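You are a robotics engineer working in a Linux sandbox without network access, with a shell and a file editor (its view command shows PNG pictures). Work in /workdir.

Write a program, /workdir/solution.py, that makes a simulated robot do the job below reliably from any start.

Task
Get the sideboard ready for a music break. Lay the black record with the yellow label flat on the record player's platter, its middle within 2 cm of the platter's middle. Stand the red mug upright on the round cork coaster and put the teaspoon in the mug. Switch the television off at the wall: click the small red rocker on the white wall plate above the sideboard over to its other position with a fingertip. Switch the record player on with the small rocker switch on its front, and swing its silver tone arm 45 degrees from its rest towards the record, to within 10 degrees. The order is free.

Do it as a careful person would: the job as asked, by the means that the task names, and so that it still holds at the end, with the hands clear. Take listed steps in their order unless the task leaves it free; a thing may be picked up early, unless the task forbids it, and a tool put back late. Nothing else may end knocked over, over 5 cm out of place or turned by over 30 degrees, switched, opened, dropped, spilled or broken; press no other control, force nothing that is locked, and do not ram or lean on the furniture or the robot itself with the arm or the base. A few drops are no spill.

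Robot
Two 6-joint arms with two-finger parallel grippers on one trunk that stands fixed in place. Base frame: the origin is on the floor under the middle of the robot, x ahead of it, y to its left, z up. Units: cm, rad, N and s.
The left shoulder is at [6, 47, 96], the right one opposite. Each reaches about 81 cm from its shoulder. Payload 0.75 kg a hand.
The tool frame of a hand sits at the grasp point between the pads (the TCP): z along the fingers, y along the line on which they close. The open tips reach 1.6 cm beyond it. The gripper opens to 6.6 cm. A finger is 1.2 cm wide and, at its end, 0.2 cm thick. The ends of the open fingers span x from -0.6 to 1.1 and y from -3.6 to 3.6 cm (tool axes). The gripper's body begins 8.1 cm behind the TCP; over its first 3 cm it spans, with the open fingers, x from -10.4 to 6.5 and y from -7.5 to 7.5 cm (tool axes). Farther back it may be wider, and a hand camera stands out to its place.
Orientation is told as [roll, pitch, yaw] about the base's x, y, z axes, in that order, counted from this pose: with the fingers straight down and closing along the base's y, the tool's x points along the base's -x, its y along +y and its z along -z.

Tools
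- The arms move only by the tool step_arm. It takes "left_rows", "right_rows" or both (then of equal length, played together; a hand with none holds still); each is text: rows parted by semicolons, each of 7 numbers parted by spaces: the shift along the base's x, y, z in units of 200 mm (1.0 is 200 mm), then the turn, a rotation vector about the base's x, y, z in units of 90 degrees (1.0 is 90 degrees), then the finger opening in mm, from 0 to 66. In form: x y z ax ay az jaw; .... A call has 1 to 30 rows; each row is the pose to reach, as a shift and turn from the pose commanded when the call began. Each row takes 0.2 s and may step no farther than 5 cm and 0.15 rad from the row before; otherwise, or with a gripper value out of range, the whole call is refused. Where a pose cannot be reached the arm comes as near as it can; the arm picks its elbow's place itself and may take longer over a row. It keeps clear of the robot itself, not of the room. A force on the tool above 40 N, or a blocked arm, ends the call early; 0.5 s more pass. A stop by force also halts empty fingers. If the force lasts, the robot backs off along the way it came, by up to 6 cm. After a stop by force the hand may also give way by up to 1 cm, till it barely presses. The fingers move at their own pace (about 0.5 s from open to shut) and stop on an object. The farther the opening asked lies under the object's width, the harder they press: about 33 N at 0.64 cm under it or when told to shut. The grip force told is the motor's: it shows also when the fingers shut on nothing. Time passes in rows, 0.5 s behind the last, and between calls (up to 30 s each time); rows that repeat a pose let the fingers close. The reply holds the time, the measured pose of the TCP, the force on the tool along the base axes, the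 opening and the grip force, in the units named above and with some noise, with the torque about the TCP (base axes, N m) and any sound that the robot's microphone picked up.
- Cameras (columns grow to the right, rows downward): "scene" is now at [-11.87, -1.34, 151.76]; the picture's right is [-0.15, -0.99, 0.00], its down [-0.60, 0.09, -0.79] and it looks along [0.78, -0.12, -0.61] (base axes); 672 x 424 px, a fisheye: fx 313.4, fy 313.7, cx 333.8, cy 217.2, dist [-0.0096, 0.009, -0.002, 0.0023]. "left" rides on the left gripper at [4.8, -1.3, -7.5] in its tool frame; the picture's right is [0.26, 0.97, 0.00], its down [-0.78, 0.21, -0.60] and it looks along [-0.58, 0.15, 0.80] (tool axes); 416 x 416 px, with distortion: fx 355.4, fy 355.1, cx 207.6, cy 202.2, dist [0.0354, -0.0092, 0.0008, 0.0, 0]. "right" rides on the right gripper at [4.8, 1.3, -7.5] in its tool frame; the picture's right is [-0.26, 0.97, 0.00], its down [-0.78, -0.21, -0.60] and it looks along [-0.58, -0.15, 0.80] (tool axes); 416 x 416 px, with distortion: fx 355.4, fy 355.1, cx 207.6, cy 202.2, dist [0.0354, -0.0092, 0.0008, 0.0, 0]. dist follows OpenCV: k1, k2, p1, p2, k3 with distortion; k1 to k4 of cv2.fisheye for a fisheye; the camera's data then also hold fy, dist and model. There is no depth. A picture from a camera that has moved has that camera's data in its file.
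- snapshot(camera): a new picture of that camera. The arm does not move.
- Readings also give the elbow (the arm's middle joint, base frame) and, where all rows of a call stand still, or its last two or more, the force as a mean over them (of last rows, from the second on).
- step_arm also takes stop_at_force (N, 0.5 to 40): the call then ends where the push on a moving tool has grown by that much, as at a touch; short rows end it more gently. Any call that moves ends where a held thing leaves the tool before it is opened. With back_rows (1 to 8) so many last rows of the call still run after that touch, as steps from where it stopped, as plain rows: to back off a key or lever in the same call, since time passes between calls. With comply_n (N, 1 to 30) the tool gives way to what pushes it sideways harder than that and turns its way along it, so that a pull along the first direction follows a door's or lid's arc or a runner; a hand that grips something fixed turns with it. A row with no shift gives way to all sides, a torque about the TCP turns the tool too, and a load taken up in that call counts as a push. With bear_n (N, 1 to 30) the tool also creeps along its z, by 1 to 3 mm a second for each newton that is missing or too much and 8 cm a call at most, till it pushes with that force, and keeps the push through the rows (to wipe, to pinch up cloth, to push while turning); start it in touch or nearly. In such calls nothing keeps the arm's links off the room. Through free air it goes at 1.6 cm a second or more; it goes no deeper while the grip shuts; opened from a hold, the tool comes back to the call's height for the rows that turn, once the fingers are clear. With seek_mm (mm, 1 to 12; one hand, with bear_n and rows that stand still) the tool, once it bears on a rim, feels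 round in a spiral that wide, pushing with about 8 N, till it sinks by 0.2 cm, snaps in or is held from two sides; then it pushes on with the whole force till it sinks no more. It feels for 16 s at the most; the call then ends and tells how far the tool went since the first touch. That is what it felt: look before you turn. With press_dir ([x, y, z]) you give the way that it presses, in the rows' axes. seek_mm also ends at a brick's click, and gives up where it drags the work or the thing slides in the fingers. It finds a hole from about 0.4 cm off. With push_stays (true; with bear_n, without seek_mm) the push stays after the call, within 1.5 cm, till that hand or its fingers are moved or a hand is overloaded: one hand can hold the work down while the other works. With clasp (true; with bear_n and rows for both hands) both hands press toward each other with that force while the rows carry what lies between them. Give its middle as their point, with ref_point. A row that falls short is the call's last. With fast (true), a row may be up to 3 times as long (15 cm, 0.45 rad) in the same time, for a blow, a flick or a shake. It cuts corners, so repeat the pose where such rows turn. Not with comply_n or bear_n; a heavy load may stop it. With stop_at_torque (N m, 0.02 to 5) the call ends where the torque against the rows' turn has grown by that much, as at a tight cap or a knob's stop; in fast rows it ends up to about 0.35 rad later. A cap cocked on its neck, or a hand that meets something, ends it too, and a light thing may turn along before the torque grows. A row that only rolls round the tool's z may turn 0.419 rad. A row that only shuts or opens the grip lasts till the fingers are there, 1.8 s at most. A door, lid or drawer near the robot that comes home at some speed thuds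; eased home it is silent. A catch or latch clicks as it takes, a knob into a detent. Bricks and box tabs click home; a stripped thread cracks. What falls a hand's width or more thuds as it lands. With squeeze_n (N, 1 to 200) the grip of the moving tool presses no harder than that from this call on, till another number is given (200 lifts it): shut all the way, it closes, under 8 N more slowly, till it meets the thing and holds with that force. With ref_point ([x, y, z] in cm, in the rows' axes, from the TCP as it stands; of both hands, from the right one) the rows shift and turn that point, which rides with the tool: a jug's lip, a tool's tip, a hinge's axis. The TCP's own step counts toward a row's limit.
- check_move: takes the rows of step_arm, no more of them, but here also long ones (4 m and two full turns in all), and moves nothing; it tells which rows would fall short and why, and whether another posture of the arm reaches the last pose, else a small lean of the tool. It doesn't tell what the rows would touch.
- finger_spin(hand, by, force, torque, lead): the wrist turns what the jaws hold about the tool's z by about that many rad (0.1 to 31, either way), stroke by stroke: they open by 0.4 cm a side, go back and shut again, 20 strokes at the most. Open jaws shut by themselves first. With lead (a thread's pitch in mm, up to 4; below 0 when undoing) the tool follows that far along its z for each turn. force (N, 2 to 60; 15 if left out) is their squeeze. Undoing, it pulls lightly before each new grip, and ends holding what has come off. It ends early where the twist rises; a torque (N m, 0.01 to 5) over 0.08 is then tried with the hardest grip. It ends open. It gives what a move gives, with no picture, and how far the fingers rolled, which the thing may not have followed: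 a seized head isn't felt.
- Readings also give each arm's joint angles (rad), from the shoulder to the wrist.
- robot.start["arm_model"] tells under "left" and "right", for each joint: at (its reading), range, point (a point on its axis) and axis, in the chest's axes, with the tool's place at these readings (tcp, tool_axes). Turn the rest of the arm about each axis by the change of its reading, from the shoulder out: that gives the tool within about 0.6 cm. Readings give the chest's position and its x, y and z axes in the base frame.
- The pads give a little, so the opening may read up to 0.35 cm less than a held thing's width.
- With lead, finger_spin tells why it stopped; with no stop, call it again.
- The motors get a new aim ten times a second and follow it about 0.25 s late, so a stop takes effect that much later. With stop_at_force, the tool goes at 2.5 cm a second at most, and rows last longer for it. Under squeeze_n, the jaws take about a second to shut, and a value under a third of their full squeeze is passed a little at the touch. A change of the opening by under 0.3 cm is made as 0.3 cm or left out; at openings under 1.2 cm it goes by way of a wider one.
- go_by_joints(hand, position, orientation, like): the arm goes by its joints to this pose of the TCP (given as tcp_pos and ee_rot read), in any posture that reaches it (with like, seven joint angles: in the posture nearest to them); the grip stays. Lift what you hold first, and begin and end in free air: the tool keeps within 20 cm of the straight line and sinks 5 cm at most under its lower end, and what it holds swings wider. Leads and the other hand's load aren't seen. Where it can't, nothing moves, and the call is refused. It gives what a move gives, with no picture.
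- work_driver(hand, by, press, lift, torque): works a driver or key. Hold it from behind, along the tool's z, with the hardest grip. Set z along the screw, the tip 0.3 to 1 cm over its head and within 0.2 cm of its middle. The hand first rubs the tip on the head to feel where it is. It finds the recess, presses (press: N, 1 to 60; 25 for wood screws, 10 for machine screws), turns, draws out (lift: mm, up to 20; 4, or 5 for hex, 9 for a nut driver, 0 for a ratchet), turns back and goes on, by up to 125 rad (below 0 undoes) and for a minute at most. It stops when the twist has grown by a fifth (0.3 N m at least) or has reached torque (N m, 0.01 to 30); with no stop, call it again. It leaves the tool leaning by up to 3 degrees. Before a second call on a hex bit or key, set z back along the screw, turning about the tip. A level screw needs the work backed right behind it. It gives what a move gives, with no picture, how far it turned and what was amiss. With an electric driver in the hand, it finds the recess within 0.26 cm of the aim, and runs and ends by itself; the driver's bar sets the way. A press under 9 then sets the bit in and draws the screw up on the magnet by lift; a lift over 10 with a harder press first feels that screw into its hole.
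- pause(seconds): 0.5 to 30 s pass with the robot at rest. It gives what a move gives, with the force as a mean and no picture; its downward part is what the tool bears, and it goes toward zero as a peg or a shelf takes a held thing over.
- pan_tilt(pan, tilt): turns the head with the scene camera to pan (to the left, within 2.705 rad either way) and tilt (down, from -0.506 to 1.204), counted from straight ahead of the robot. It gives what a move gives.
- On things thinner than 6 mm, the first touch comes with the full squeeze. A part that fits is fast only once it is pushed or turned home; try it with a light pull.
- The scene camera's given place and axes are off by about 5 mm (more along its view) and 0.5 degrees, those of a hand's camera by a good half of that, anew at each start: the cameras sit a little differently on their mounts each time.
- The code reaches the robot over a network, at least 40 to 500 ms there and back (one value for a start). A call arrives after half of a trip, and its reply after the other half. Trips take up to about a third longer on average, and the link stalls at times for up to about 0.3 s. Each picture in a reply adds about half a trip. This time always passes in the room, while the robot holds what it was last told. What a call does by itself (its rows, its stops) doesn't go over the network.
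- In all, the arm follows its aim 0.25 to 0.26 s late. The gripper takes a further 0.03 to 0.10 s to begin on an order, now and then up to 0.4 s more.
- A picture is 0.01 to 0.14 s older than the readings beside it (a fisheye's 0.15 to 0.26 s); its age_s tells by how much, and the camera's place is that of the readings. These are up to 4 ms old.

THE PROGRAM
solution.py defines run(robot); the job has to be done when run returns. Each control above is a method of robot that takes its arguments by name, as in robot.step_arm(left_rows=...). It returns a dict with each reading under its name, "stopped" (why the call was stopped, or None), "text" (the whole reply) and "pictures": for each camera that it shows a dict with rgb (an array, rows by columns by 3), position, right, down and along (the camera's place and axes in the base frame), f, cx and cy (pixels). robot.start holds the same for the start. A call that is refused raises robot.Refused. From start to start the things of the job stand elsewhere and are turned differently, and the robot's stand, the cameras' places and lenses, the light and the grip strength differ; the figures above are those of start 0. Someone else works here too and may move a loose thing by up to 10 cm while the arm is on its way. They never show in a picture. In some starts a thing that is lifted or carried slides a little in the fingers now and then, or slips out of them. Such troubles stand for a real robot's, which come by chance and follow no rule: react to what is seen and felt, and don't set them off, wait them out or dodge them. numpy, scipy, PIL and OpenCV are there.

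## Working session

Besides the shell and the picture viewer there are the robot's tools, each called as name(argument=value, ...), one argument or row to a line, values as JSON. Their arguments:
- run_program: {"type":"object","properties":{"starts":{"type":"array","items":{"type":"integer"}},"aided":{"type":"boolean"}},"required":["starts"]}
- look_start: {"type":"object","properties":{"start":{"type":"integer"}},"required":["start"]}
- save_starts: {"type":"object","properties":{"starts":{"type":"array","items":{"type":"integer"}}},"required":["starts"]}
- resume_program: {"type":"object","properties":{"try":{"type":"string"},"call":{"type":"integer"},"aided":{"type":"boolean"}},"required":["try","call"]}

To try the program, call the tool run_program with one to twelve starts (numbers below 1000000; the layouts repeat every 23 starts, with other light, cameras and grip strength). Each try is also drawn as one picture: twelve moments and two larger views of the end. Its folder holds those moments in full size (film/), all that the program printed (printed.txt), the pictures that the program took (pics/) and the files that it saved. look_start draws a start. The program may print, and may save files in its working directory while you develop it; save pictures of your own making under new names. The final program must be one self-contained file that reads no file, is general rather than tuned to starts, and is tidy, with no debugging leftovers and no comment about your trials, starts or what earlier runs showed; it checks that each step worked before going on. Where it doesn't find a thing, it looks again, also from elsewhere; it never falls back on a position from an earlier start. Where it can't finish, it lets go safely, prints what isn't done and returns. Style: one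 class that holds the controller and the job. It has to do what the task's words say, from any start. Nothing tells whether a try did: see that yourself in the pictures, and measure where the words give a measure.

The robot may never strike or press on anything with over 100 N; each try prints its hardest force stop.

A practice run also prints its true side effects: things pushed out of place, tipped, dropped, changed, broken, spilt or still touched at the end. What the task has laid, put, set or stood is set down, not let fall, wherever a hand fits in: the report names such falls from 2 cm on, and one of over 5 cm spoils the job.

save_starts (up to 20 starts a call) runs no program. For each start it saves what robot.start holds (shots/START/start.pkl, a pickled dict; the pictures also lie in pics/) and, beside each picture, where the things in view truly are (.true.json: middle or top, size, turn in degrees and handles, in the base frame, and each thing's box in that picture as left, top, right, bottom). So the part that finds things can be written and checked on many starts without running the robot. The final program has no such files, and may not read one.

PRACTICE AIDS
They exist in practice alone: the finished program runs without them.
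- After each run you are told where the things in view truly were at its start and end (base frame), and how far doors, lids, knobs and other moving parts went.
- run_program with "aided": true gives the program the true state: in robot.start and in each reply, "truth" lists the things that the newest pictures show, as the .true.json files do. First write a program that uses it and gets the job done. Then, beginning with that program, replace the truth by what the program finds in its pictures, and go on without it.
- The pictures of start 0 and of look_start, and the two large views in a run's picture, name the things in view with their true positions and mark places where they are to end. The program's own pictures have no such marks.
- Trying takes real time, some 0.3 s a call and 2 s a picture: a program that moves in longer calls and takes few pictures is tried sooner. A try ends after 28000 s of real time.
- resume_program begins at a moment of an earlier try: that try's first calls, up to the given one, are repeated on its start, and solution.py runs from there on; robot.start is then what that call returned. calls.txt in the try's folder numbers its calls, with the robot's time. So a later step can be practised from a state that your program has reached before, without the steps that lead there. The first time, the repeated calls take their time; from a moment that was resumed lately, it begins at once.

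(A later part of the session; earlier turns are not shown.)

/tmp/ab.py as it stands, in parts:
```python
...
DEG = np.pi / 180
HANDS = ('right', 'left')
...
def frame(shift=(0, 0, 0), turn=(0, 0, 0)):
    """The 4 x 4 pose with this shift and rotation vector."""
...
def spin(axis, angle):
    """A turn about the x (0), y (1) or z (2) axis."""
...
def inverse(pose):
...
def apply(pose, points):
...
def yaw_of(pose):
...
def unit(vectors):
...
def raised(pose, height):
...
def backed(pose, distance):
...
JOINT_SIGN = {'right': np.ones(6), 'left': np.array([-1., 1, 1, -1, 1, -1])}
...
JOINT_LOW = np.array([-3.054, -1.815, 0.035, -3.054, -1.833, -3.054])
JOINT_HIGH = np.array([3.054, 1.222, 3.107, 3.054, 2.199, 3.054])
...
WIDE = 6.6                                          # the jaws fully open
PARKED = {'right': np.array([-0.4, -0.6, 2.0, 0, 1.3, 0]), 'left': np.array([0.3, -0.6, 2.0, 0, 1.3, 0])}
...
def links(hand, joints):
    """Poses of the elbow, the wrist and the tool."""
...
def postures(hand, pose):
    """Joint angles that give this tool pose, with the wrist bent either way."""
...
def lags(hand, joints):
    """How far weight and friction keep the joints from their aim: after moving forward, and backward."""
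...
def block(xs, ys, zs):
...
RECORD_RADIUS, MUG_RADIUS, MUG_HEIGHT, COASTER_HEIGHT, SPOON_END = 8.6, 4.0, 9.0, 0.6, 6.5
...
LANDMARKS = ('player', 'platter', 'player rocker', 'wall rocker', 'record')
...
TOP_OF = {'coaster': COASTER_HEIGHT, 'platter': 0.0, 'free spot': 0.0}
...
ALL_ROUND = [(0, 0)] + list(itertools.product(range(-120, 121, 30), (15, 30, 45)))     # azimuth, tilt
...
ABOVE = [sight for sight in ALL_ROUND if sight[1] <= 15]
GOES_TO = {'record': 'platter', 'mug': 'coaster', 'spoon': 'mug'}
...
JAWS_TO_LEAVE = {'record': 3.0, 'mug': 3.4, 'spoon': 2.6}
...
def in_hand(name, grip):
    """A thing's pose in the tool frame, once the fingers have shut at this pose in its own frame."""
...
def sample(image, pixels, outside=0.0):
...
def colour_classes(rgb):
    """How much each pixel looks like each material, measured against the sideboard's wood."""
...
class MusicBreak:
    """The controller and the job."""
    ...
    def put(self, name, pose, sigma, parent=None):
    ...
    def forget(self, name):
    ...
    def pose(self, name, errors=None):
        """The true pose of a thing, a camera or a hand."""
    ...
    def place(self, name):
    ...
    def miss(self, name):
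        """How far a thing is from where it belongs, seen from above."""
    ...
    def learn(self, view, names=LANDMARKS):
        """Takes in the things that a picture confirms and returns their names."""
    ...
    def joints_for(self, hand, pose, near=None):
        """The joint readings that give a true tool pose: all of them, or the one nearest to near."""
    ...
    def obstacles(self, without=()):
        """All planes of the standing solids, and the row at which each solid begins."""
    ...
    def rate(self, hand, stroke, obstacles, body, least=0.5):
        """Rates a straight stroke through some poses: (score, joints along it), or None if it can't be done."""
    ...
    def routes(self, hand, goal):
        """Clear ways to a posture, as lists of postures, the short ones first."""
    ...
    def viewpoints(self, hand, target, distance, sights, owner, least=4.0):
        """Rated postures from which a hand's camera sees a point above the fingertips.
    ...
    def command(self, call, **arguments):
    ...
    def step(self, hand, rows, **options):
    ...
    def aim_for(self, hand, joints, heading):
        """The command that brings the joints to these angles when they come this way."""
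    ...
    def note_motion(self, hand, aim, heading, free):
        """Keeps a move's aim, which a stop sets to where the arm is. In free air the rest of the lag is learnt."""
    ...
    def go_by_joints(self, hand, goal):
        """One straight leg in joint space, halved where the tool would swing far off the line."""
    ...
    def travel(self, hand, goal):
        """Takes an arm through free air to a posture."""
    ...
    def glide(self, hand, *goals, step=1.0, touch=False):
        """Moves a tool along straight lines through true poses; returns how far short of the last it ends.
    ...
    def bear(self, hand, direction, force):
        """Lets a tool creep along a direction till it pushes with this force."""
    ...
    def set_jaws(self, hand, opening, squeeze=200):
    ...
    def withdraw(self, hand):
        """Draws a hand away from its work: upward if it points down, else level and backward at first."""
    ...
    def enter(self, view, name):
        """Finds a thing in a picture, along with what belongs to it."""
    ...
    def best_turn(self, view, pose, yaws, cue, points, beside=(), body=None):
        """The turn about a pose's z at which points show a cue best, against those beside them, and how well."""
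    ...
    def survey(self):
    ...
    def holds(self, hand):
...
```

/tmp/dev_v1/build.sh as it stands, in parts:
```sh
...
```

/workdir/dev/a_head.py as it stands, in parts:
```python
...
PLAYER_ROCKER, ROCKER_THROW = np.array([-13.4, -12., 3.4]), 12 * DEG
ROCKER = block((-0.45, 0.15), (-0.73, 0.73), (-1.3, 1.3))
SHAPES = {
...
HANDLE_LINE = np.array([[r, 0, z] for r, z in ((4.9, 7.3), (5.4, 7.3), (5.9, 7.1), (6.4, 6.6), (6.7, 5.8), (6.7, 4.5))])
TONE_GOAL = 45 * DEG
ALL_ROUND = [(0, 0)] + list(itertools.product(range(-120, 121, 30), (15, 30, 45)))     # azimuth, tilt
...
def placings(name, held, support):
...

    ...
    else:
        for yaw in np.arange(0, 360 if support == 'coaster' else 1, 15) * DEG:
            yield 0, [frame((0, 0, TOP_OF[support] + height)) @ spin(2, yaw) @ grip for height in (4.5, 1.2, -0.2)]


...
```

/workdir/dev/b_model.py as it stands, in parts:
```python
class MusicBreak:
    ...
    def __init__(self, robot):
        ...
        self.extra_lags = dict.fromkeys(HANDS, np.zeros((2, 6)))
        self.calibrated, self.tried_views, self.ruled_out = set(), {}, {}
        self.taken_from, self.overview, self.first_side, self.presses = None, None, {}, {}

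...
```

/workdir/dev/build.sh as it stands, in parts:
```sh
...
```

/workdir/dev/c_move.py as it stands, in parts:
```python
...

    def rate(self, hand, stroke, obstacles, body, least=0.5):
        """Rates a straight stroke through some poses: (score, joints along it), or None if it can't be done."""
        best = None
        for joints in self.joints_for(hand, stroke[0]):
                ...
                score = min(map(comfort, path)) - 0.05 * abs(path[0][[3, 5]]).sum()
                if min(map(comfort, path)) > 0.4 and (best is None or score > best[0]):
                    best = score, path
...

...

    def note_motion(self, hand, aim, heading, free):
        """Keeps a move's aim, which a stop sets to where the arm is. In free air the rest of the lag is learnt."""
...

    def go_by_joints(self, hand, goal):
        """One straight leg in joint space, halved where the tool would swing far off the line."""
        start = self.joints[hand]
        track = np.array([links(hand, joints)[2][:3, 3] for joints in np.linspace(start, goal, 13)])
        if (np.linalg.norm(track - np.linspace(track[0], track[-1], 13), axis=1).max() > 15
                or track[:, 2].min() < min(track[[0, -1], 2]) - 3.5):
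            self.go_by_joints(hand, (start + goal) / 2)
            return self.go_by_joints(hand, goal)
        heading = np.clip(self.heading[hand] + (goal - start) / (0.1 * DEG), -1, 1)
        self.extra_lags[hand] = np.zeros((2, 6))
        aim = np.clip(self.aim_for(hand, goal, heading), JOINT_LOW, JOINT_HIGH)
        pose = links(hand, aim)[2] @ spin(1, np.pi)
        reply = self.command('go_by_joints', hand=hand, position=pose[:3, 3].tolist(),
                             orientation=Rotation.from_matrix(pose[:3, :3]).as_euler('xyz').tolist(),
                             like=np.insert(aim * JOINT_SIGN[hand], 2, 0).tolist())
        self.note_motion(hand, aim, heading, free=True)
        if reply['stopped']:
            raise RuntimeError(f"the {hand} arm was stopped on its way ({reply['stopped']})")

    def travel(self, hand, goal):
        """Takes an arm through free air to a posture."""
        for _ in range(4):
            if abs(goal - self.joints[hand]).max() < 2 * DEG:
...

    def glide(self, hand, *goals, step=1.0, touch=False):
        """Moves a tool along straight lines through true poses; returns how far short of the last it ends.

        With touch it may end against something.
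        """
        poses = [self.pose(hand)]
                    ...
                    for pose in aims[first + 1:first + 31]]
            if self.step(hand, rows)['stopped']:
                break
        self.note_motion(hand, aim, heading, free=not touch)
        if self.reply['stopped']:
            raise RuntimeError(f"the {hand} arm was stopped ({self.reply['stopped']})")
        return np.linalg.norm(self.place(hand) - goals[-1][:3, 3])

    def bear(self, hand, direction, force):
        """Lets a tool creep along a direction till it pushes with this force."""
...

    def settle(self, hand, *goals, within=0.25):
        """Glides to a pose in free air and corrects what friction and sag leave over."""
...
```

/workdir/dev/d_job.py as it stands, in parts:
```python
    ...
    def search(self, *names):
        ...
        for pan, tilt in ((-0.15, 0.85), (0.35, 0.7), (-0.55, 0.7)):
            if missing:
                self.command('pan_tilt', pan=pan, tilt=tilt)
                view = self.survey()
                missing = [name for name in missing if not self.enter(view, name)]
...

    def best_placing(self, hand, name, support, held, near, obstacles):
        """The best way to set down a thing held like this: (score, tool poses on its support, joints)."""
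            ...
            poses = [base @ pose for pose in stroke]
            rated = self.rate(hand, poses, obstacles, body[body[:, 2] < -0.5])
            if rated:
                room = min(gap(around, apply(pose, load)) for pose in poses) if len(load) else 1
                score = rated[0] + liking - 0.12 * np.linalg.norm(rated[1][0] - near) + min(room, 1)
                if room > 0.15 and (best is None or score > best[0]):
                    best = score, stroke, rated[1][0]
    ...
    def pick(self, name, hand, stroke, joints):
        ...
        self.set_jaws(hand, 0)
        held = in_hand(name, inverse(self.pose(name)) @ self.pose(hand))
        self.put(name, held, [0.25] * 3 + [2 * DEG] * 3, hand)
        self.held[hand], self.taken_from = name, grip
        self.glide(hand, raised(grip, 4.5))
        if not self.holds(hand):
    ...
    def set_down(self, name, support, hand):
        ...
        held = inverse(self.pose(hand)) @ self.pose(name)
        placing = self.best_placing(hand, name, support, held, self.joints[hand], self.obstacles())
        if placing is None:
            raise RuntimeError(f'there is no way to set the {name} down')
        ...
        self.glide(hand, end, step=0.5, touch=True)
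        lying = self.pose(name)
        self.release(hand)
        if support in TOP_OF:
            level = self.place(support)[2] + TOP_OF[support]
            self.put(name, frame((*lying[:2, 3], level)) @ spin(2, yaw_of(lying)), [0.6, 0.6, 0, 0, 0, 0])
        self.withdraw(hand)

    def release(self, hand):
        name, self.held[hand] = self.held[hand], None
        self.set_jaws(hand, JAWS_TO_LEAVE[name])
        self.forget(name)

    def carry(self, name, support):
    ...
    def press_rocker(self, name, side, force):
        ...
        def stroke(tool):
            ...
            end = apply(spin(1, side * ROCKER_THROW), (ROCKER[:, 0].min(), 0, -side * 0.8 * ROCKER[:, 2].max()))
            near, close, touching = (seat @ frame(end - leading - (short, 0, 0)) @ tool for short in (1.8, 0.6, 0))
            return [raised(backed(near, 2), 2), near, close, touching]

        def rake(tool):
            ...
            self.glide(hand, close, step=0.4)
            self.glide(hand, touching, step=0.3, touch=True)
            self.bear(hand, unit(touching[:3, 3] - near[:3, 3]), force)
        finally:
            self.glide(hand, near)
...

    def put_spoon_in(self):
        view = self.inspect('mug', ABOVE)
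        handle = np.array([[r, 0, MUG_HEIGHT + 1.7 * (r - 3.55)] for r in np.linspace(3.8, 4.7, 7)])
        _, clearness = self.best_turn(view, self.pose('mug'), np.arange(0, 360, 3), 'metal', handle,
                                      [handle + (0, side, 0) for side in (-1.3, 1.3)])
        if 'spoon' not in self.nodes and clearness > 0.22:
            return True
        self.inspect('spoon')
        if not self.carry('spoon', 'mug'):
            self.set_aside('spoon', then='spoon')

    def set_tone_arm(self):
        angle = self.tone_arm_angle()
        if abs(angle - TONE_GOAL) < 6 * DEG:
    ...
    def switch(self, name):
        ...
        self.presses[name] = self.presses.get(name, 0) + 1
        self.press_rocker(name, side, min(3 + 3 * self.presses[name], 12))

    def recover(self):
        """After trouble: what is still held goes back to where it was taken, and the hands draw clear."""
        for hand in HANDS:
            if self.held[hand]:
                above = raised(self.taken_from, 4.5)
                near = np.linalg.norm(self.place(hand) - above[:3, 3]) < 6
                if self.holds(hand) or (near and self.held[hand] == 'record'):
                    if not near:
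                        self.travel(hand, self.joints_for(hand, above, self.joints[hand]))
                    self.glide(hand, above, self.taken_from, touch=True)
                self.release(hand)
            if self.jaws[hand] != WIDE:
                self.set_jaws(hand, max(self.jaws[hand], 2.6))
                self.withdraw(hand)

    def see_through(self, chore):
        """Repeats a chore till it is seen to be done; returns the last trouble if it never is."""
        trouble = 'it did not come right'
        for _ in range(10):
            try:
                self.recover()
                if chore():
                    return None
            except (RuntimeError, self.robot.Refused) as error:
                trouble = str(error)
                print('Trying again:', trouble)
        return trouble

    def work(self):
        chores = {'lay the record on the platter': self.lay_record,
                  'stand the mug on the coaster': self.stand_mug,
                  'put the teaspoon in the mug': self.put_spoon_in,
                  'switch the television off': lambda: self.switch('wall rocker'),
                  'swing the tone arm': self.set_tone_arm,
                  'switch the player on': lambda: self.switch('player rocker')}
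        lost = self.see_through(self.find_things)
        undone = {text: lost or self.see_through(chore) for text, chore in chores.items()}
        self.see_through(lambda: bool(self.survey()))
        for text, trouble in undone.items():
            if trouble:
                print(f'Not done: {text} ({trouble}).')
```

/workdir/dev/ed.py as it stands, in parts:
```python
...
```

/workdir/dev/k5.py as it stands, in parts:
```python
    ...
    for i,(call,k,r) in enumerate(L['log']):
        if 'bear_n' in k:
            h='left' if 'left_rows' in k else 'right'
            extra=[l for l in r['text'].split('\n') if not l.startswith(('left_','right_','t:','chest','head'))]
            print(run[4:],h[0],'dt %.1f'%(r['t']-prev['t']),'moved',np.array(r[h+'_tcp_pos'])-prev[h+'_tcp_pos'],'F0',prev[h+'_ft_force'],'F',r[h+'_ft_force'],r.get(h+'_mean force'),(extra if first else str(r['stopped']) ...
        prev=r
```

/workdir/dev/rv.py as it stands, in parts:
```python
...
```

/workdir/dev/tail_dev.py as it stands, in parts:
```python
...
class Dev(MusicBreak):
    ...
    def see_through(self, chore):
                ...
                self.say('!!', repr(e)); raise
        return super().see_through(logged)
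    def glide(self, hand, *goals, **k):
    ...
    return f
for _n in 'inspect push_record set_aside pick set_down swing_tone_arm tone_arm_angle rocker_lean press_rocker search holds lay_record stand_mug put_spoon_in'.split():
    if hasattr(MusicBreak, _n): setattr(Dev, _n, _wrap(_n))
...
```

```bash
cd /workdir/dev; export OMP_NUM_THREADS=1 OPENBLAS_NUM_THREADS=1
cat > k7.py <<'E'
from rv import *
import os
if not os.path.exists('spoons.pkl') or sys.argv[1:]:
  V=pickle.load(open('spoons.pkl','rb')) if os.path.exists('spoons.pkl') else []
  for run in sys.argv[1:] or ['009_start0','009_start1','009_start6','010_start0','010_start1','010_start17','011_start17','011_start2']:
    L=load(run);lines=open(f'/workdir/runs/{run}/trace.txt').read().split('\n')
    for k,t in [(int(l.split()[2]),'True' in n) for l,n in zip(lines,lines[1:]) if ' turn ' in l and ('metal' in l or 'grey' in l)]:
        m,v=redo(L,k);m.learn(v);m.enter(v,'mug');V.append((run,k,t,{a:b for a,b in m.__dict__.items() if a!='robot'},v))
  pickle.dump(V,open('spoons.pkl','wb'))
V=pickle.load(open('spoons.pkl','rb'))
for r0,r1,side,slope in [(3.7,4.6,1.2,1.7),(4.0,5.0,1.3,1.7),(4.3,5.1,1.3,1.7),(4.0,5.0,1.3,1.4),(3.8,5.2,1.3,1.5),(4.3,5.3,1.4,1.4)]:
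    o={True:[],False:[]}
    for run,k,t,d,v in V:
        m=MusicBreak.__new__(MusicBreak);m.__dict__.update(d);v['cues']['grey']=colour_classes(v['rgb'])['metal']
        handle=np.array([[r,0,MUG_HEIGHT+slope*(r-3.55)] for r in np.linspace(r0,r1,9)])
        o[t].append(m.best_turn(v,m.pose('mug'),np.arange(0,360,3),'grey',handle,[handle+(0,s,0) for s in (-side,side)])[1])
    print(r0,r1,side,slope,np.sort(o[True])[:5],np.sort(o[False])[-5:])
E
python k7.py
```

```text
3.7 4.6 1.2 1.7 [0.38 0.43 0.43 0.46 0.47] [0.26 0.29 0.33 0.37 0.43]
4.0 5.0 1.3 1.7 [0.28 0.42 0.46 0.47 0.48] [0.17 0.18 0.18 0.21 0.32]
4.3 5.1 1.3 1.7 [0.19 0.45 0.45 0.46 0.48] [0.24 0.25 0.25 0.26 0.3 ]
4.0 5.0 1.3 1.4 [0.33 0.41 0.46 0.47 0.48] [0.17 0.17 0.19 0.24 0.33]
3.8 5.2 1.3 1.5 [0.29 0.4  0.47 0.47 0.48] [0.16 0.19 0.19 0.19 0.36]
4.3 5.3 1.4 1.4 [0.2  0.44 0.46 0.47 0.47] [0.2  0.21 0.22 0.26 0.33]
```

```bash
cd /workdir/dev; export OMP_NUM_THREADS=1 OPENBLAS_NUM_THREADS=1
cat > k10.py <<'E'
from rv import *
V=pickle.load(open('spoons.pkl','rb'))
def shows(self,view,ins,outs,side,slope):
    handle=np.array([[[r,y,MUG_HEIGHT+slope*(r-3.55)] for r in np.r_[np.linspace(*ins,6),np.linspace(*outs,6)]] for y in (0,-side,side)])
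    pixels=self.pixels(view,np.array([apply(self.pose('mug')@spin(2,yaw*DEG),handle) for yaw in range(0,360,3)]))
    middle,left,right=np.stack([sample(np.log(view['rgb'][...,k]+10),pixels) for k in range(3)],-1).swapaxes(0,1)
    d=lambda a,b:np.linalg.norm(a-b,axis=-1)
    stripe=np.minimum(d(middle,left),d(middle,right))
    return np.minimum(np.median(stripe[:,:6],1),np.median(stripe[:,6:],1)).max()
for a in [((2.4,3.3),(4.1,5),1.1,1.6),((2.4,3.3),(4.1,5),.9,1.6),((2.0,3.2),(3.9,4.8),1.0,1.6),((1.5,3.2),(3.7,4.8),1.0,1.5),((2.4,3.3),(3.7,4.3),1.0,1.6),((1.5,3.2),(4.1,5.2),1.0,1.5)]:
    o={True:[],False:[]}
    for run,k,t,d,v in V:
        m=MusicBreak.__new__(MusicBreak);m.__dict__.update(d);o[t].append(shows(m,v,*a))
    print(a,np.sort(o[True])[:5],np.sort(o[False])[-5:])
E
python k10.py
```

```text
((2.4, 3.3), (4.1, 5), 1.1, 1.6) [0.38 0.41 0.44 0.46 0.47] [0.5  0.52 0.59 0.59 0.8 ]
((2.4, 3.3), (4.1, 5), 0.9, 1.6) [0.33 0.35 0.36 0.41 0.42] [0.42 0.42 0.48 0.63 0.72]
((2.0, 3.2), (3.9, 4.8), 1.0, 1.6) [0.33 0.4  0.43 0.51 0.52] [0.49 0.52 0.53 0.57 0.59]
((1.5, 3.2), (3.7, 4.8), 1.0, 1.5) [0.38 0.4  0.41 0.43 0.44] [0.46 0.47 0.49 0.5  0.52]
((2.4, 3.3), (3.7, 4.3), 1.0, 1.6) [0.44 0.47 0.55 0.55 0.56] [0.53 0.57 0.6  0.7  0.7 ]
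((1.5, 3.2), (4.1, 5.2), 1.0, 1.5) [0.37 0.39 0.41 0.47 0.48] [0.46 0.47 0.48 0.49 0.52]
```

```bash
cd /workdir/dev; export OMP_NUM_THREADS=1 OPENBLAS_NUM_THREADS=1
cat > k11.py <<'E'
from rv import *
L=load('010_start17');m,v=redo(L,29);m.extra_lags=dict.fromkeys(HANDS,np.zeros((2,6)));m.learn(v,LANDMARKS+('spoon',));h='right'
held=inverse(m.pose(h))@m.pose('spoon');p=m.best_placing(h,'spoon','mug',held,m.joints[h],m.obstacles());print(m.joints[h],p[2],links(h,p[2])[2][:3,3])
for r in itertools.islice(m.routes(h,p[2]),3): print([q.round(2).tolist() for q in r])
E
python k11.py
```

```text
[ 0.81  0.8   1.44 -0.28  0.92  1.67] [ 0.69  0.92  0.88 -1.    0.79 -1.82] [ 66.69 -12.75  92.05]
[[0.82, 0.44, 1.64, -0.26, 1.07, 1.63], [0.69, 0.92, 0.88, -1.0, 0.79, -1.82]]
[[0.7, 0.57, 1.42, -0.17, 0.86, 2.07], [0.69, 0.92, 0.88, -1.0, 0.79, -1.82]]
[[0.76, 0.37, 1.34, -0.58, 0.98, -0.16], [0.69, 0.92, 0.88, -1.0, 0.79, -1.82]]
```

```bash
cd /workdir/dev; cat > tail_t.py <<'E'
def run(robot):
    m=MusicBreak(robot);h='right';m.go_by_joints('left',PARKED['left']);m.go_by_joints(h,PARKED[h])
    a=np.array([0.82,0.2,1.64,-0.26,1.07,1.63]);g=np.array([0.69,0.8,0.88,-1.0,0.79,-1.82])
    for q in (a,g,a,np.r_[g[:5],-1.3],a,np.r_[a[:5],-2.5],np.r_[a[:5],2.5],np.r_[a[:3],-2,a[4],0],np.r_[a[:3],2,a[4],0]):
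        try: m.go_by_joints(h,q);print('ok',m.joints[h].round(2))
        except robot.Refused as e: print('refused',q,str(e)[:300])
E
sh build.sh t
```

```text
(no output)
```

run_program(
  starts=[17],
  aided=true,
)

```text
start 17: the program ran to its end; ended at 38 s after 12 calls; force stops 0; side effects: none; picture: runs/012_start17/film.png
truly, at the start (base frame, cm): sea songs record middle [60.0, -26.0, 78.1], turned 90.0 degrees; record player platter top [52.4, 21.0, 76.4], turned 90.0 degrees; red mug middle [39.8, -32.9, 73.5], turned -42.0 degrees; cork coaster middle [65.1, -12.8, 69.3], turned -151.0 degrees; teaspoon middle [46.5, -16.3, 69.3], turned -128.0 degrees; record player switch middle [38.9, 5.0, 72.4], turned to -12.0 degrees (shut -12.0, open 12.0); tone arm middle [50.9, 5.0, 77.7], turned to 0.0 degrees (shut 0.0, open 55.0); platter middle [52.4, 21.0, 75.8], turned to 0.0 degrees (shut 0.0, open 360.0); record player middle [52.4, 17.0, 72.9], turned -90.0 degrees
truly, at the end (base frame, cm): sea songs record middle [60.0, -26.0, 78.1], turned 90.0 degrees; record player platter top [52.4, 21.0, 76.4], turned 90.0 degrees; red mug middle [39.8, -32.9, 73.5], turned -42.0 degrees; cork coaster middle [65.1, -12.8, 69.3], turned -151.0 degrees; teaspoon middle [46.5, -16.3, 69.3], turned -128.0 degrees; record player switch middle [38.9, 5.0, 72.4], turned to -12.0 degrees (shut -12.0, open 12.0); tone arm middle [50.9, 5.0, 77.7], turned to 0.0 degrees (shut 0.0, open 55.0)
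truly, parts that move: record player switch turns from -12 (shut) to 12 (open) degrees: -12 at the start, -12 to -12 on the way, -12 at the end; tone arm turns from 0 (shut) to 55 (open) degrees: 0 at the start, 0 to 0 on the way, 0 at the end; platter turns from 0 (shut) to 360 (open) degrees: 0 at the start, 0 to 0 on the way, 0 at the end; television button slides from 0 (shut) to 2 (open) mm: -0 at the start, -0 to -0 on the way, -0 at the end; tuning dial turns from 0 (shut) to 270 (open) degrees: 0 at the start, 0 to 0 on the way, 0 at the end; volume dial turns from 0 (shut) to 240 (open) degrees: 0 at the start, 0 to 0 on the way, 0 at the end
ok [ 0.82  0.2   1.64 -0.26  1.07  1.63]
ok [ 0.69  0.8   0.88 -1.    0.79 -1.82]
ok [ 0.82  0.2   1.64 -0.26  1.07  1.63]
ok [ 0.69  0.8   0.88 -1.    0.79 -1.3 ]
ok [ 0.82  0.2   1.64 -0.26  1.07  1.62]
ok [ 0.82  0.2   1.64 -0.26  1.07 -2.5 ]
ok [ 0.82  0.2   1.64 -0.26  1.07  2.5 ]
ok [ 0.82  0.2   1.64 -1.99  1.07 -0.  ]
ok [0.82 0.19 1.64 1.99 1.06 0.  ]
```

```bash
cd /workdir/dev; awk '$0 ~ /15[0-9]\.[0-9]/' ../runs/010_start17/calls.txt | cut -c1-150 | head -30; cat > tail_t.py <<'E'
def run(robot):
    h='right';goal=np.array([0.69,0.92,0.88,-1.0,0.79,-1.82]);start=np.delete(robot.start['right_joint angles'],2)
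    for aim in (goal-lags(h,goal).mean(0),(start+goal)/2,goal-lags(h,goal).mean(0)):
        pose=links(h,aim)[2]@spin(1,np.pi)
        try: robot.go_by_joints(hand=h,position=pose[:3,3].tolist(),orientation=Rotation.from_matrix(pose[:3,:3]).as_euler('xyz').tolist(),like=np.insert(aim,2,0).tolist());print('ok')
        except robot.Refused as e: print('refused',str(e)[:400])
E
sh build.sh t
```

```text
93 150.1 s snapshot
94 152.1 s go_by_joints
95 153.8 s go_by_joints
96 155.6 s go_by_joints
97 157.5 s go_by_joints
98 157.9 s snapshot
```

resume_program(
  try="010_start17",
  call=94,
  aided=true,
)

```text
start 17: the program ran to its end; ended at 157 s after 3 calls; force stops 0; side effects: teaspoon is still touched; picture: runs/013_start17/film.png
truly, at the start (base frame, cm): sea songs record middle [60.0, -26.0, 78.1], turned 90.0 degrees; record player platter top [52.4, 21.0, 76.4], turned 90.0 degrees; red mug middle [39.8, -32.9, 73.5], turned -42.0 degrees; cork coaster middle [65.1, -12.8, 69.3], turned -151.0 degrees; teaspoon middle [46.5, -16.3, 69.3], turned -128.0 degrees; record player switch middle [38.9, 5.0, 72.4], turned to -12.0 degrees (shut -12.0, open 12.0); tone arm middle [50.9, 5.0, 77.7], turned to 0.0 degrees (shut 0.0, open 55.0); platter middle [52.4, 21.0, 75.8], turned to 0.0 degrees (shut 0.0, open 360.0); record player middle [52.4, 17.0, 72.9], turned -90.0 degrees
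truly, at the end (base frame, cm): sea songs record middle [52.1, 20.8, 76.5], turned 163.0 degrees; record player platter top [52.4, 21.0, 76.4], turned 94.0 degrees; red mug middle [64.3, -14.4, 74.1], turned -108.0 degrees; cork coaster middle [65.1, -12.8, 69.3], turned -151.0 degrees; teaspoon middle [65.9, -12.5, 86.2], turned 85.0 degrees; record player switch middle [38.9, 5.0, 72.4], turned to -12.0 degrees (shut -12.0, open 12.0); tone arm middle [50.9, 5.0, 77.7], turned to 0.0 degrees (shut 0.0, open 55.0); record player plug middle [77.1, 3.0, 85.0], turned -90.0 degrees; jar candle middle [60.0, -26.0, 73.5], turned 90.0 degrees; record player cord middle [73.5, 8.6, 71.8]; record player middle [52.4, 17.0, 72.9], turned -90.0 degrees; platter middle [52.4, 21.0, 75.8], turned to 3.8 degrees (shut 0.0, open 360.0); radio middle [54.4, -51.0, 85.5], turned -90.0 degrees
truly, parts that move: record player switch turns from -12 (shut) to 12 (open) degrees: -12 at the start, -12 to -12 on the way, -12 at the end; tone arm turns from 0 (shut) to 55 (open) degrees: 0 at the start, 0 to 0 on the way, 0 at the end; platter turns from 0 (shut) to 360 (open) degrees: 0 at the start, -0.2 to 3.8 on the way, 3.8 at the end; television button slides from 0 (shut) to 2 (open) mm: -0 at the start, -0 to -0 on the way, -0 at the end; tuning dial turns from 0 (shut) to 270 (open) degrees: 0 at the start, 0 to 0 on the way, 0 at the end; volume dial turns from 0 (shut) to 240 (open) degrees: 0 at the start, 0 to 0 on the way, 0 at the end; left games cupboard door turns from 0 (shut) to 95 (open) degrees: 0 at the start, 0 to 0 on the way, 0 at the end; record drawer slides from 0 (shut) to 300 (open) mm: 0 at the start, 0 to 0 on the way, 0 at the end
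refused it found no way there; nothing moved
ok
ok
```

```bash
cd /workdir/dev; export OMP_NUM_THREADS=1 OPENBLAS_NUM_THREADS=1
cat > e5.py <<'E'
from ed import *
A("ROCKER = block((-0.45, 0.15),","ROCKER = block((-0.45, 0.27),")
s=C.s;a=s.index('    def go_by_joints(');b=s.index('    def travel(')
C(s[a:b],'''    def go_by_joints(self, hand, goal):
        """One straight leg in joint space, halved where the tool would swing far off the line or it is refused."""
        start = self.joints[hand]
        track = np.array([links(hand, joints)[2][:3, 3] for joints in np.linspace(start, goal, 13)])
        if (np.linalg.norm(track - np.linspace(track[0], track[-1], 13), axis=1).max() < 15
                and track[:, 2].min() > min(track[[0, -1], 2]) - 3.5):
            heading = np.clip(self.heading[hand] + (goal - start) / (0.1 * DEG), -1, 1)
            self.extra_lags[hand] = np.zeros((2, 6))
            aim = np.clip(self.aim_for(hand, goal, heading), JOINT_LOW, JOINT_HIGH)
            pose = links(hand, aim)[2] @ spin(1, np.pi)
            try:
                self.command('go_by_joints', hand=hand, position=pose[:3, 3].tolist(),
                             orientation=Rotation.from_matrix(pose[:3, :3]).as_euler('xyz').tolist(),
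                             like=np.insert(aim * JOINT_SIGN[hand], 2, 0).tolist())
                return self.note_motion(hand, aim, heading, free=True)
            except self.robot.Refused:
                if abs(goal - start).max() < 0.5:
                    raise
        self.go_by_joints(hand, (start + goal) / 2)
        self.go_by_joints(hand, goal)

''')
s=C.s;a=s.index('    def note_motion(');b=s.index('    def go_by_joints(')
C(s[a:b],'''    def note_motion(self, hand, aim, heading, free, may_stop=False):
        """Keeps a move's aim, which a stop sets to where the arm is. In free air the rest of the lag is learnt."""
        stopped = self.reply['stopped']
        if stopped:
            aim, heading = self.aim_for(hand, self.joints[hand], 0), np.zeros(6)
        elif free:
            left_over = self.aim_for(hand, self.joints[hand], heading) - aim
            shares = np.array([1 + heading, 1 - heading]) / 2
            self.extra_lags[hand] = np.clip(self.extra_lags[hand] + shares * left_over, -DEG, DEG)
        self.aim[hand], self.heading[hand] = aim, heading
        if stopped and not may_stop:
            raise RuntimeError(f'the {hand} arm was {stopped}')

''')
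C('''    def glide(self, hand, *goals, step=1.0, touch=False):''','''    def glide(self, hand, *goals, step=1.0, touch=False, **stops):''')
C('''        With touch it may end against something.
''','''        With touch it may end against something; stops are options of step_arm that may end it early.
''')
C('''            if self.step(hand, rows)['stopped']:
                break
        self.note_motion(hand, aim, heading, free=not touch)
        if self.reply['stopped']:
            raise RuntimeError(f"the {hand} arm was stopped ({self.reply['stopped']})")
''','''            if self.step(hand, rows, **stops)['stopped']:
                break
        self.note_motion(hand, aim, heading, free=not touch, may_stop=bool(stops))
''')
s=C.s;a=s.index('    def bear(');b=s.index('    def settle(')
C(s[a:b],'')
D('''            near, close, touching = (seat @ frame(end - leading - (short, 0, 0)) @ tool for short in (1.8, 0.6, 0))
            return [raised(backed(near, 2), 2), near, close, touching]
''','''            near, close, touching = (seat @ frame(end - leading - (short, 0, 0)) @ tool for short in (1.8, 0.4, 0))
            return [raised(backed(near, 2), 2), near, close, touching]
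''')
D('''            self.glide(hand, touching, step=0.3, touch=True)
            self.bear(hand, unit(touching[:3, 3] - near[:3, 3]), force)
''','''            self.press(hand, unit(touching[:3, 3] - near[:3, 3]), 2.4, force)
''')
C('''    def settle(''','''    def press(self, hand, direction, distance, force):
        """Moves a tool's aim slowly on along a direction, till the push has grown by the force."""
        shifts = np.linspace(0, distance, 31)[1:, None] * direction
        self.step(hand, np.c_[shifts / 20, np.zeros((30, 3))], stop_at_force=force)
        aim = min(postures(hand, frame(shifts[-1]) @ links(hand, self.aim[hand])[2]),
                  key=lambda joints: abs(joints - self.aim[hand]).sum(), default=self.aim[hand])
        self.note_motion(hand, aim, self.heading[hand], free=False, may_stop=True)

    def settle(''')
C('''step=1.0, touch=False, **stops):''','''step=1.0, touch=False):''')
C('''        With touch it may end against something; stops are options of step_arm that may end it early.
''','''        With touch it may end against something.
''')
C("self.step(hand, rows, **stops)['stopped']","self.step(hand, rows)['stopped']")
C("free=not touch, may_stop=bool(stops))","free=not touch)")
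D("min(3 + 3 * self.presses[name], 12))","min(8 + 3 * self.presses[name], 17))")
# planning margins
C('''    def rate(self, hand, stroke, obstacles, body, least=0.5):
        """Rates a straight stroke through some poses: (score, joints along it), or None if it can't be done."""
''','''    def rate(self, hand, stroke, obstacles, body, least=0.5, easy=0.4):
        """Rates a straight stroke through some poses: (score, joints along it).

        None if it leaves less room than least or less comfort than easy.
        """
''')
C("min(map(comfort, path)) > 0.4 and","min(map(comfort, path)) > easy and")
D('''    def best_placing(self, hand, name, support, held, near, obstacles):''','''    def best_placing(self, hand, name, support, held, near, obstacles, margin=1.0):''')
D('''body[body[:, 2] < -0.5])
            if rated:
                room =''','''body[body[:, 2] < -0.5], 0.5 * margin, 0.4 * margin)
            if rated:
                room =''')
D("if room > 0.15 and","if room > 0.2 * margin and")
D("self.joints[hand], self.obstacles())\n","self.joints[hand], self.obstacles(), margin=0.4)\n")
A('''        for yaw in np.arange(0, 360 if support == 'coaster' else 1, 15) * DEG:
            yield 0, [''','''        for yaw in (np.arange(0, 360, 15) if support == 'coaster' else np.array([0, 10, -10])) * DEG:
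            yield 0, [''')
# release keeps the place
D('''        lying = self.pose(name)
        self.release(hand)
        if support in TOP_OF:
            level = self.place(support)[2] + TOP_OF[support]
            self.put(name, frame((*lying[:2, 3], level)) @ spin(2, yaw_of(lying)), [0.6, 0.6, 0, 0, 0, 0])
        self.withdraw(hand)

    def release(self, hand):
        name, self.held[hand] = self.held[hand], None
        self.set_jaws(hand, JAWS_TO_LEAVE[name])
        self.forget(name)
''','''        self.delivered.add((name, support))
        self.release(hand, self.place(support)[2] + TOP_OF[support] if support in TOP_OF else None)
        self.withdraw(hand)

    def release(self, hand, level=None):
        """Opens the fingers. The thing then stands at this level; without one it has to be found anew."""
        name, self.held[hand] = self.held[hand], None
        pose = self.pose(name)
        self.forget(name)
        if level is not None:
            self.put(name, frame((*pose[:2, 3], level)) @ spin(2, yaw_of(pose)), [0.6, 0.6, 0, 0, 0, 0])
        self.set_jaws(hand, JAWS_TO_LEAVE[name])
''')
D('''        held = in_hand(name, inverse(self.pose(name)) @ self.pose(hand))
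        self.put(name, held, [0.25] * 3 + [2 * DEG] * 3, hand)
        self.held[hand], self.taken_from = name, grip
''','''        self.held[hand], self.taken_from = name, (grip, self.place(name)[2])
        self.put(name, in_hand(name, inverse(self.pose(name)) @ self.pose(hand)), [0.25] * 3 + [2 * DEG] * 3, hand)
''')
B("self.calibrated, self.tried_views, self.ruled_out = set(), {}, {}","self.calibrated, self.delivered, self.tried_views, self.ruled_out = set(), set(), {}, {}")
s=D.s;a=s.index('    def put_spoon_in(');b=s.index('    def set_tone_arm(')
D(s[a:b],'''    def put_spoon_in(self):
        view = self.inspect('mug', ABOVE)
        if ('spoon', 'mug') in self.delivered and 'spoon' not in self.nodes:
            view['cues']['grey'] = colour_classes(view['rgb'])['metal']
            _, clearness = self.best_turn(view, self.pose('mug'), np.arange(0, 360, 3), 'grey', SPOON_IN_MUG,
                                          [SPOON_IN_MUG + (0, side, 0) for side in (-1.3, 1.3)])
            if clearness > 0.29:
                return True
        self.inspect('spoon')
        if not self.carry('spoon', 'mug'):
            self.set_aside('spoon', then='spoon')

''')
A("TONE_GOAL = ","SPOON_IN_MUG = np.linspace((4, 0, MUG_HEIGHT + 0.6), (5, 0, MUG_HEIGHT + 2), 9)       # what stands out of it\nTONE_GOAL = ")
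s=D.s;a=s.index('    def recover(')
D(s[a:],'''    def recover(self):
        """After trouble: what is still held goes back to where it was taken, and the hands draw clear."""
        for hand in HANDS:
            if self.held[hand]:
                grip, level = self.taken_from
                above = raised(grip, 4.5)
                near = np.linalg.norm(self.place(hand) - above[:3, 3]) < 6
                if self.holds(hand) or (near and self.held[hand] == 'record'):
                    posture = self.joints_for(hand, above, self.joints[hand])
                    if not near and posture is not None:
                        self.travel(hand, posture)
                    self.glide(hand, above, grip, touch=True)
                    self.release(hand, level)
                else:
                    self.release(hand)
            if self.jaws[hand] != WIDE:
                self.set_jaws(hand, max(self.jaws[hand], 2.6))
                self.withdraw(hand)

    def see_through(self, chore):
        """Repeats a chore till it is seen to be done; returns the last trouble if it never is."""
        troubles = ['it did not come right']
        for _ in range(12):
            try:
                self.recover()
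                if chore():
                    return None
            except (RuntimeError, self.robot.Refused) as error:
                troubles.append(str(error))
                print('Trouble:', error)
                if troubles.count(str(error)) == 6:
                    break
        return troubles[-1]

    def still_there(self, name):
        """Whether the head camera sees a thing where it was left."""
        return name in self.nodes and self.enter(self.overview, name) and self.miss(name) < 2

    def work(self):
        chores = {'lay the record on the platter': self.lay_record,
                  'stand the mug on the coaster': self.stand_mug,
                  'put the teaspoon in the mug': self.put_spoon_in,
                  'switch the television off': lambda: self.switch('wall rocker'),
                  'swing the tone arm': self.set_tone_arm,
                  'switch the player on': lambda: self.switch('player rocker')}
        lost = self.see_through(self.find_things)
        undone = {text: lost or self.see_through(chore) for text, chore in chores.items()}
        self.see_through(lambda: bool(self.survey()))
        for text, trouble in undone.items():
            if trouble:
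                print(f'Not done: {text} ({trouble}).')
''')
D('''            if missing:
                view = self.view_of(apply(self.pose('player'), (0, y, 0)), 42, 'room', ALL_ROUND)
                missing''','''            target = apply(self.pose('player'), (0, y, 0))
            if missing and any(self.viewpoints(hand, target, 42, ALL_ROUND, 'room') for hand in HANDS):
                view = self.view_of(target, 42, 'room', ALL_ROUND)
                missing''')
T("        if 'bear_n' in k","        if 'bear_n' in k") if 'bear_n' in T.s else 0
E
python e5.py; sed -i "s/'bear_n' in k/'stop_at_force' in k/; s/(extra if first else str(r\['stopped'\])\[:40\])/str(r['stopped'])[:90]/" k5.py; sh build.sh
```

```text
(no output)
```

```bash
cd /workdir/dev; export OMP_NUM_THREADS=1 OPENBLAS_NUM_THREADS=1
cat > e6.py <<'E'
from ed import *
s=D.s;a=s.index('    def still_there(')
D(s[a:],'''    def all_in_place(self):
        """Whether the head camera sees the record and the mug where they belong."""
        view = self.survey()
        return all(GOES_TO[name] in self.nodes and self.enter(view, name) and self.miss(name) < 2.5
                   for name in ('record', 'mug'))

    def work(self):
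        loose = {'lay the record on the platter': self.lay_record,
                 'stand the mug on the coaster': self.stand_mug,
                 'put the teaspoon in the mug': self.put_spoon_in}
        television = {'switch the television off': lambda: self.switch('wall rocker')}
        player = {'swing the tone arm': self.set_tone_arm,
                  'switch the player on': lambda: self.switch('player rocker')}
        undone = dict.fromkeys({**loose, **television, **player}, self.see_through(self.find_things))

        def do(chores):
            undone.update({text: self.see_through(chore) for text, chore in chores.items()})

        if not any(undone.values()):
            do(loose)
            do(television)
            if self.see_through(self.all_in_place, tries=2):
                do(loose)
            if undone['lay the record on the platter']:
                undone.update(dict.fromkeys(player, 'the record has to lie on the platter first'))
            else:
                do(player)
        self.see_through(lambda: bool(self.survey()))
        for text, trouble in undone.items():
            if trouble:
                print(f'Not done: {text} ({trouble}).')
''')
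D("def see_through(self, chore):","def see_through(self, chore, tries=12):")
D("for _ in range(12):","for _ in range(tries):")
T("def see_through(self, chore):","def see_through(self, chore, **k):")
T("super().see_through(logged)","super().see_through(logged, **k)")
T("put_spoon_in'.split()","put_spoon_in all_in_place'.split()")
E
python e6.py; sh build.sh
```

```text
(no output)
```

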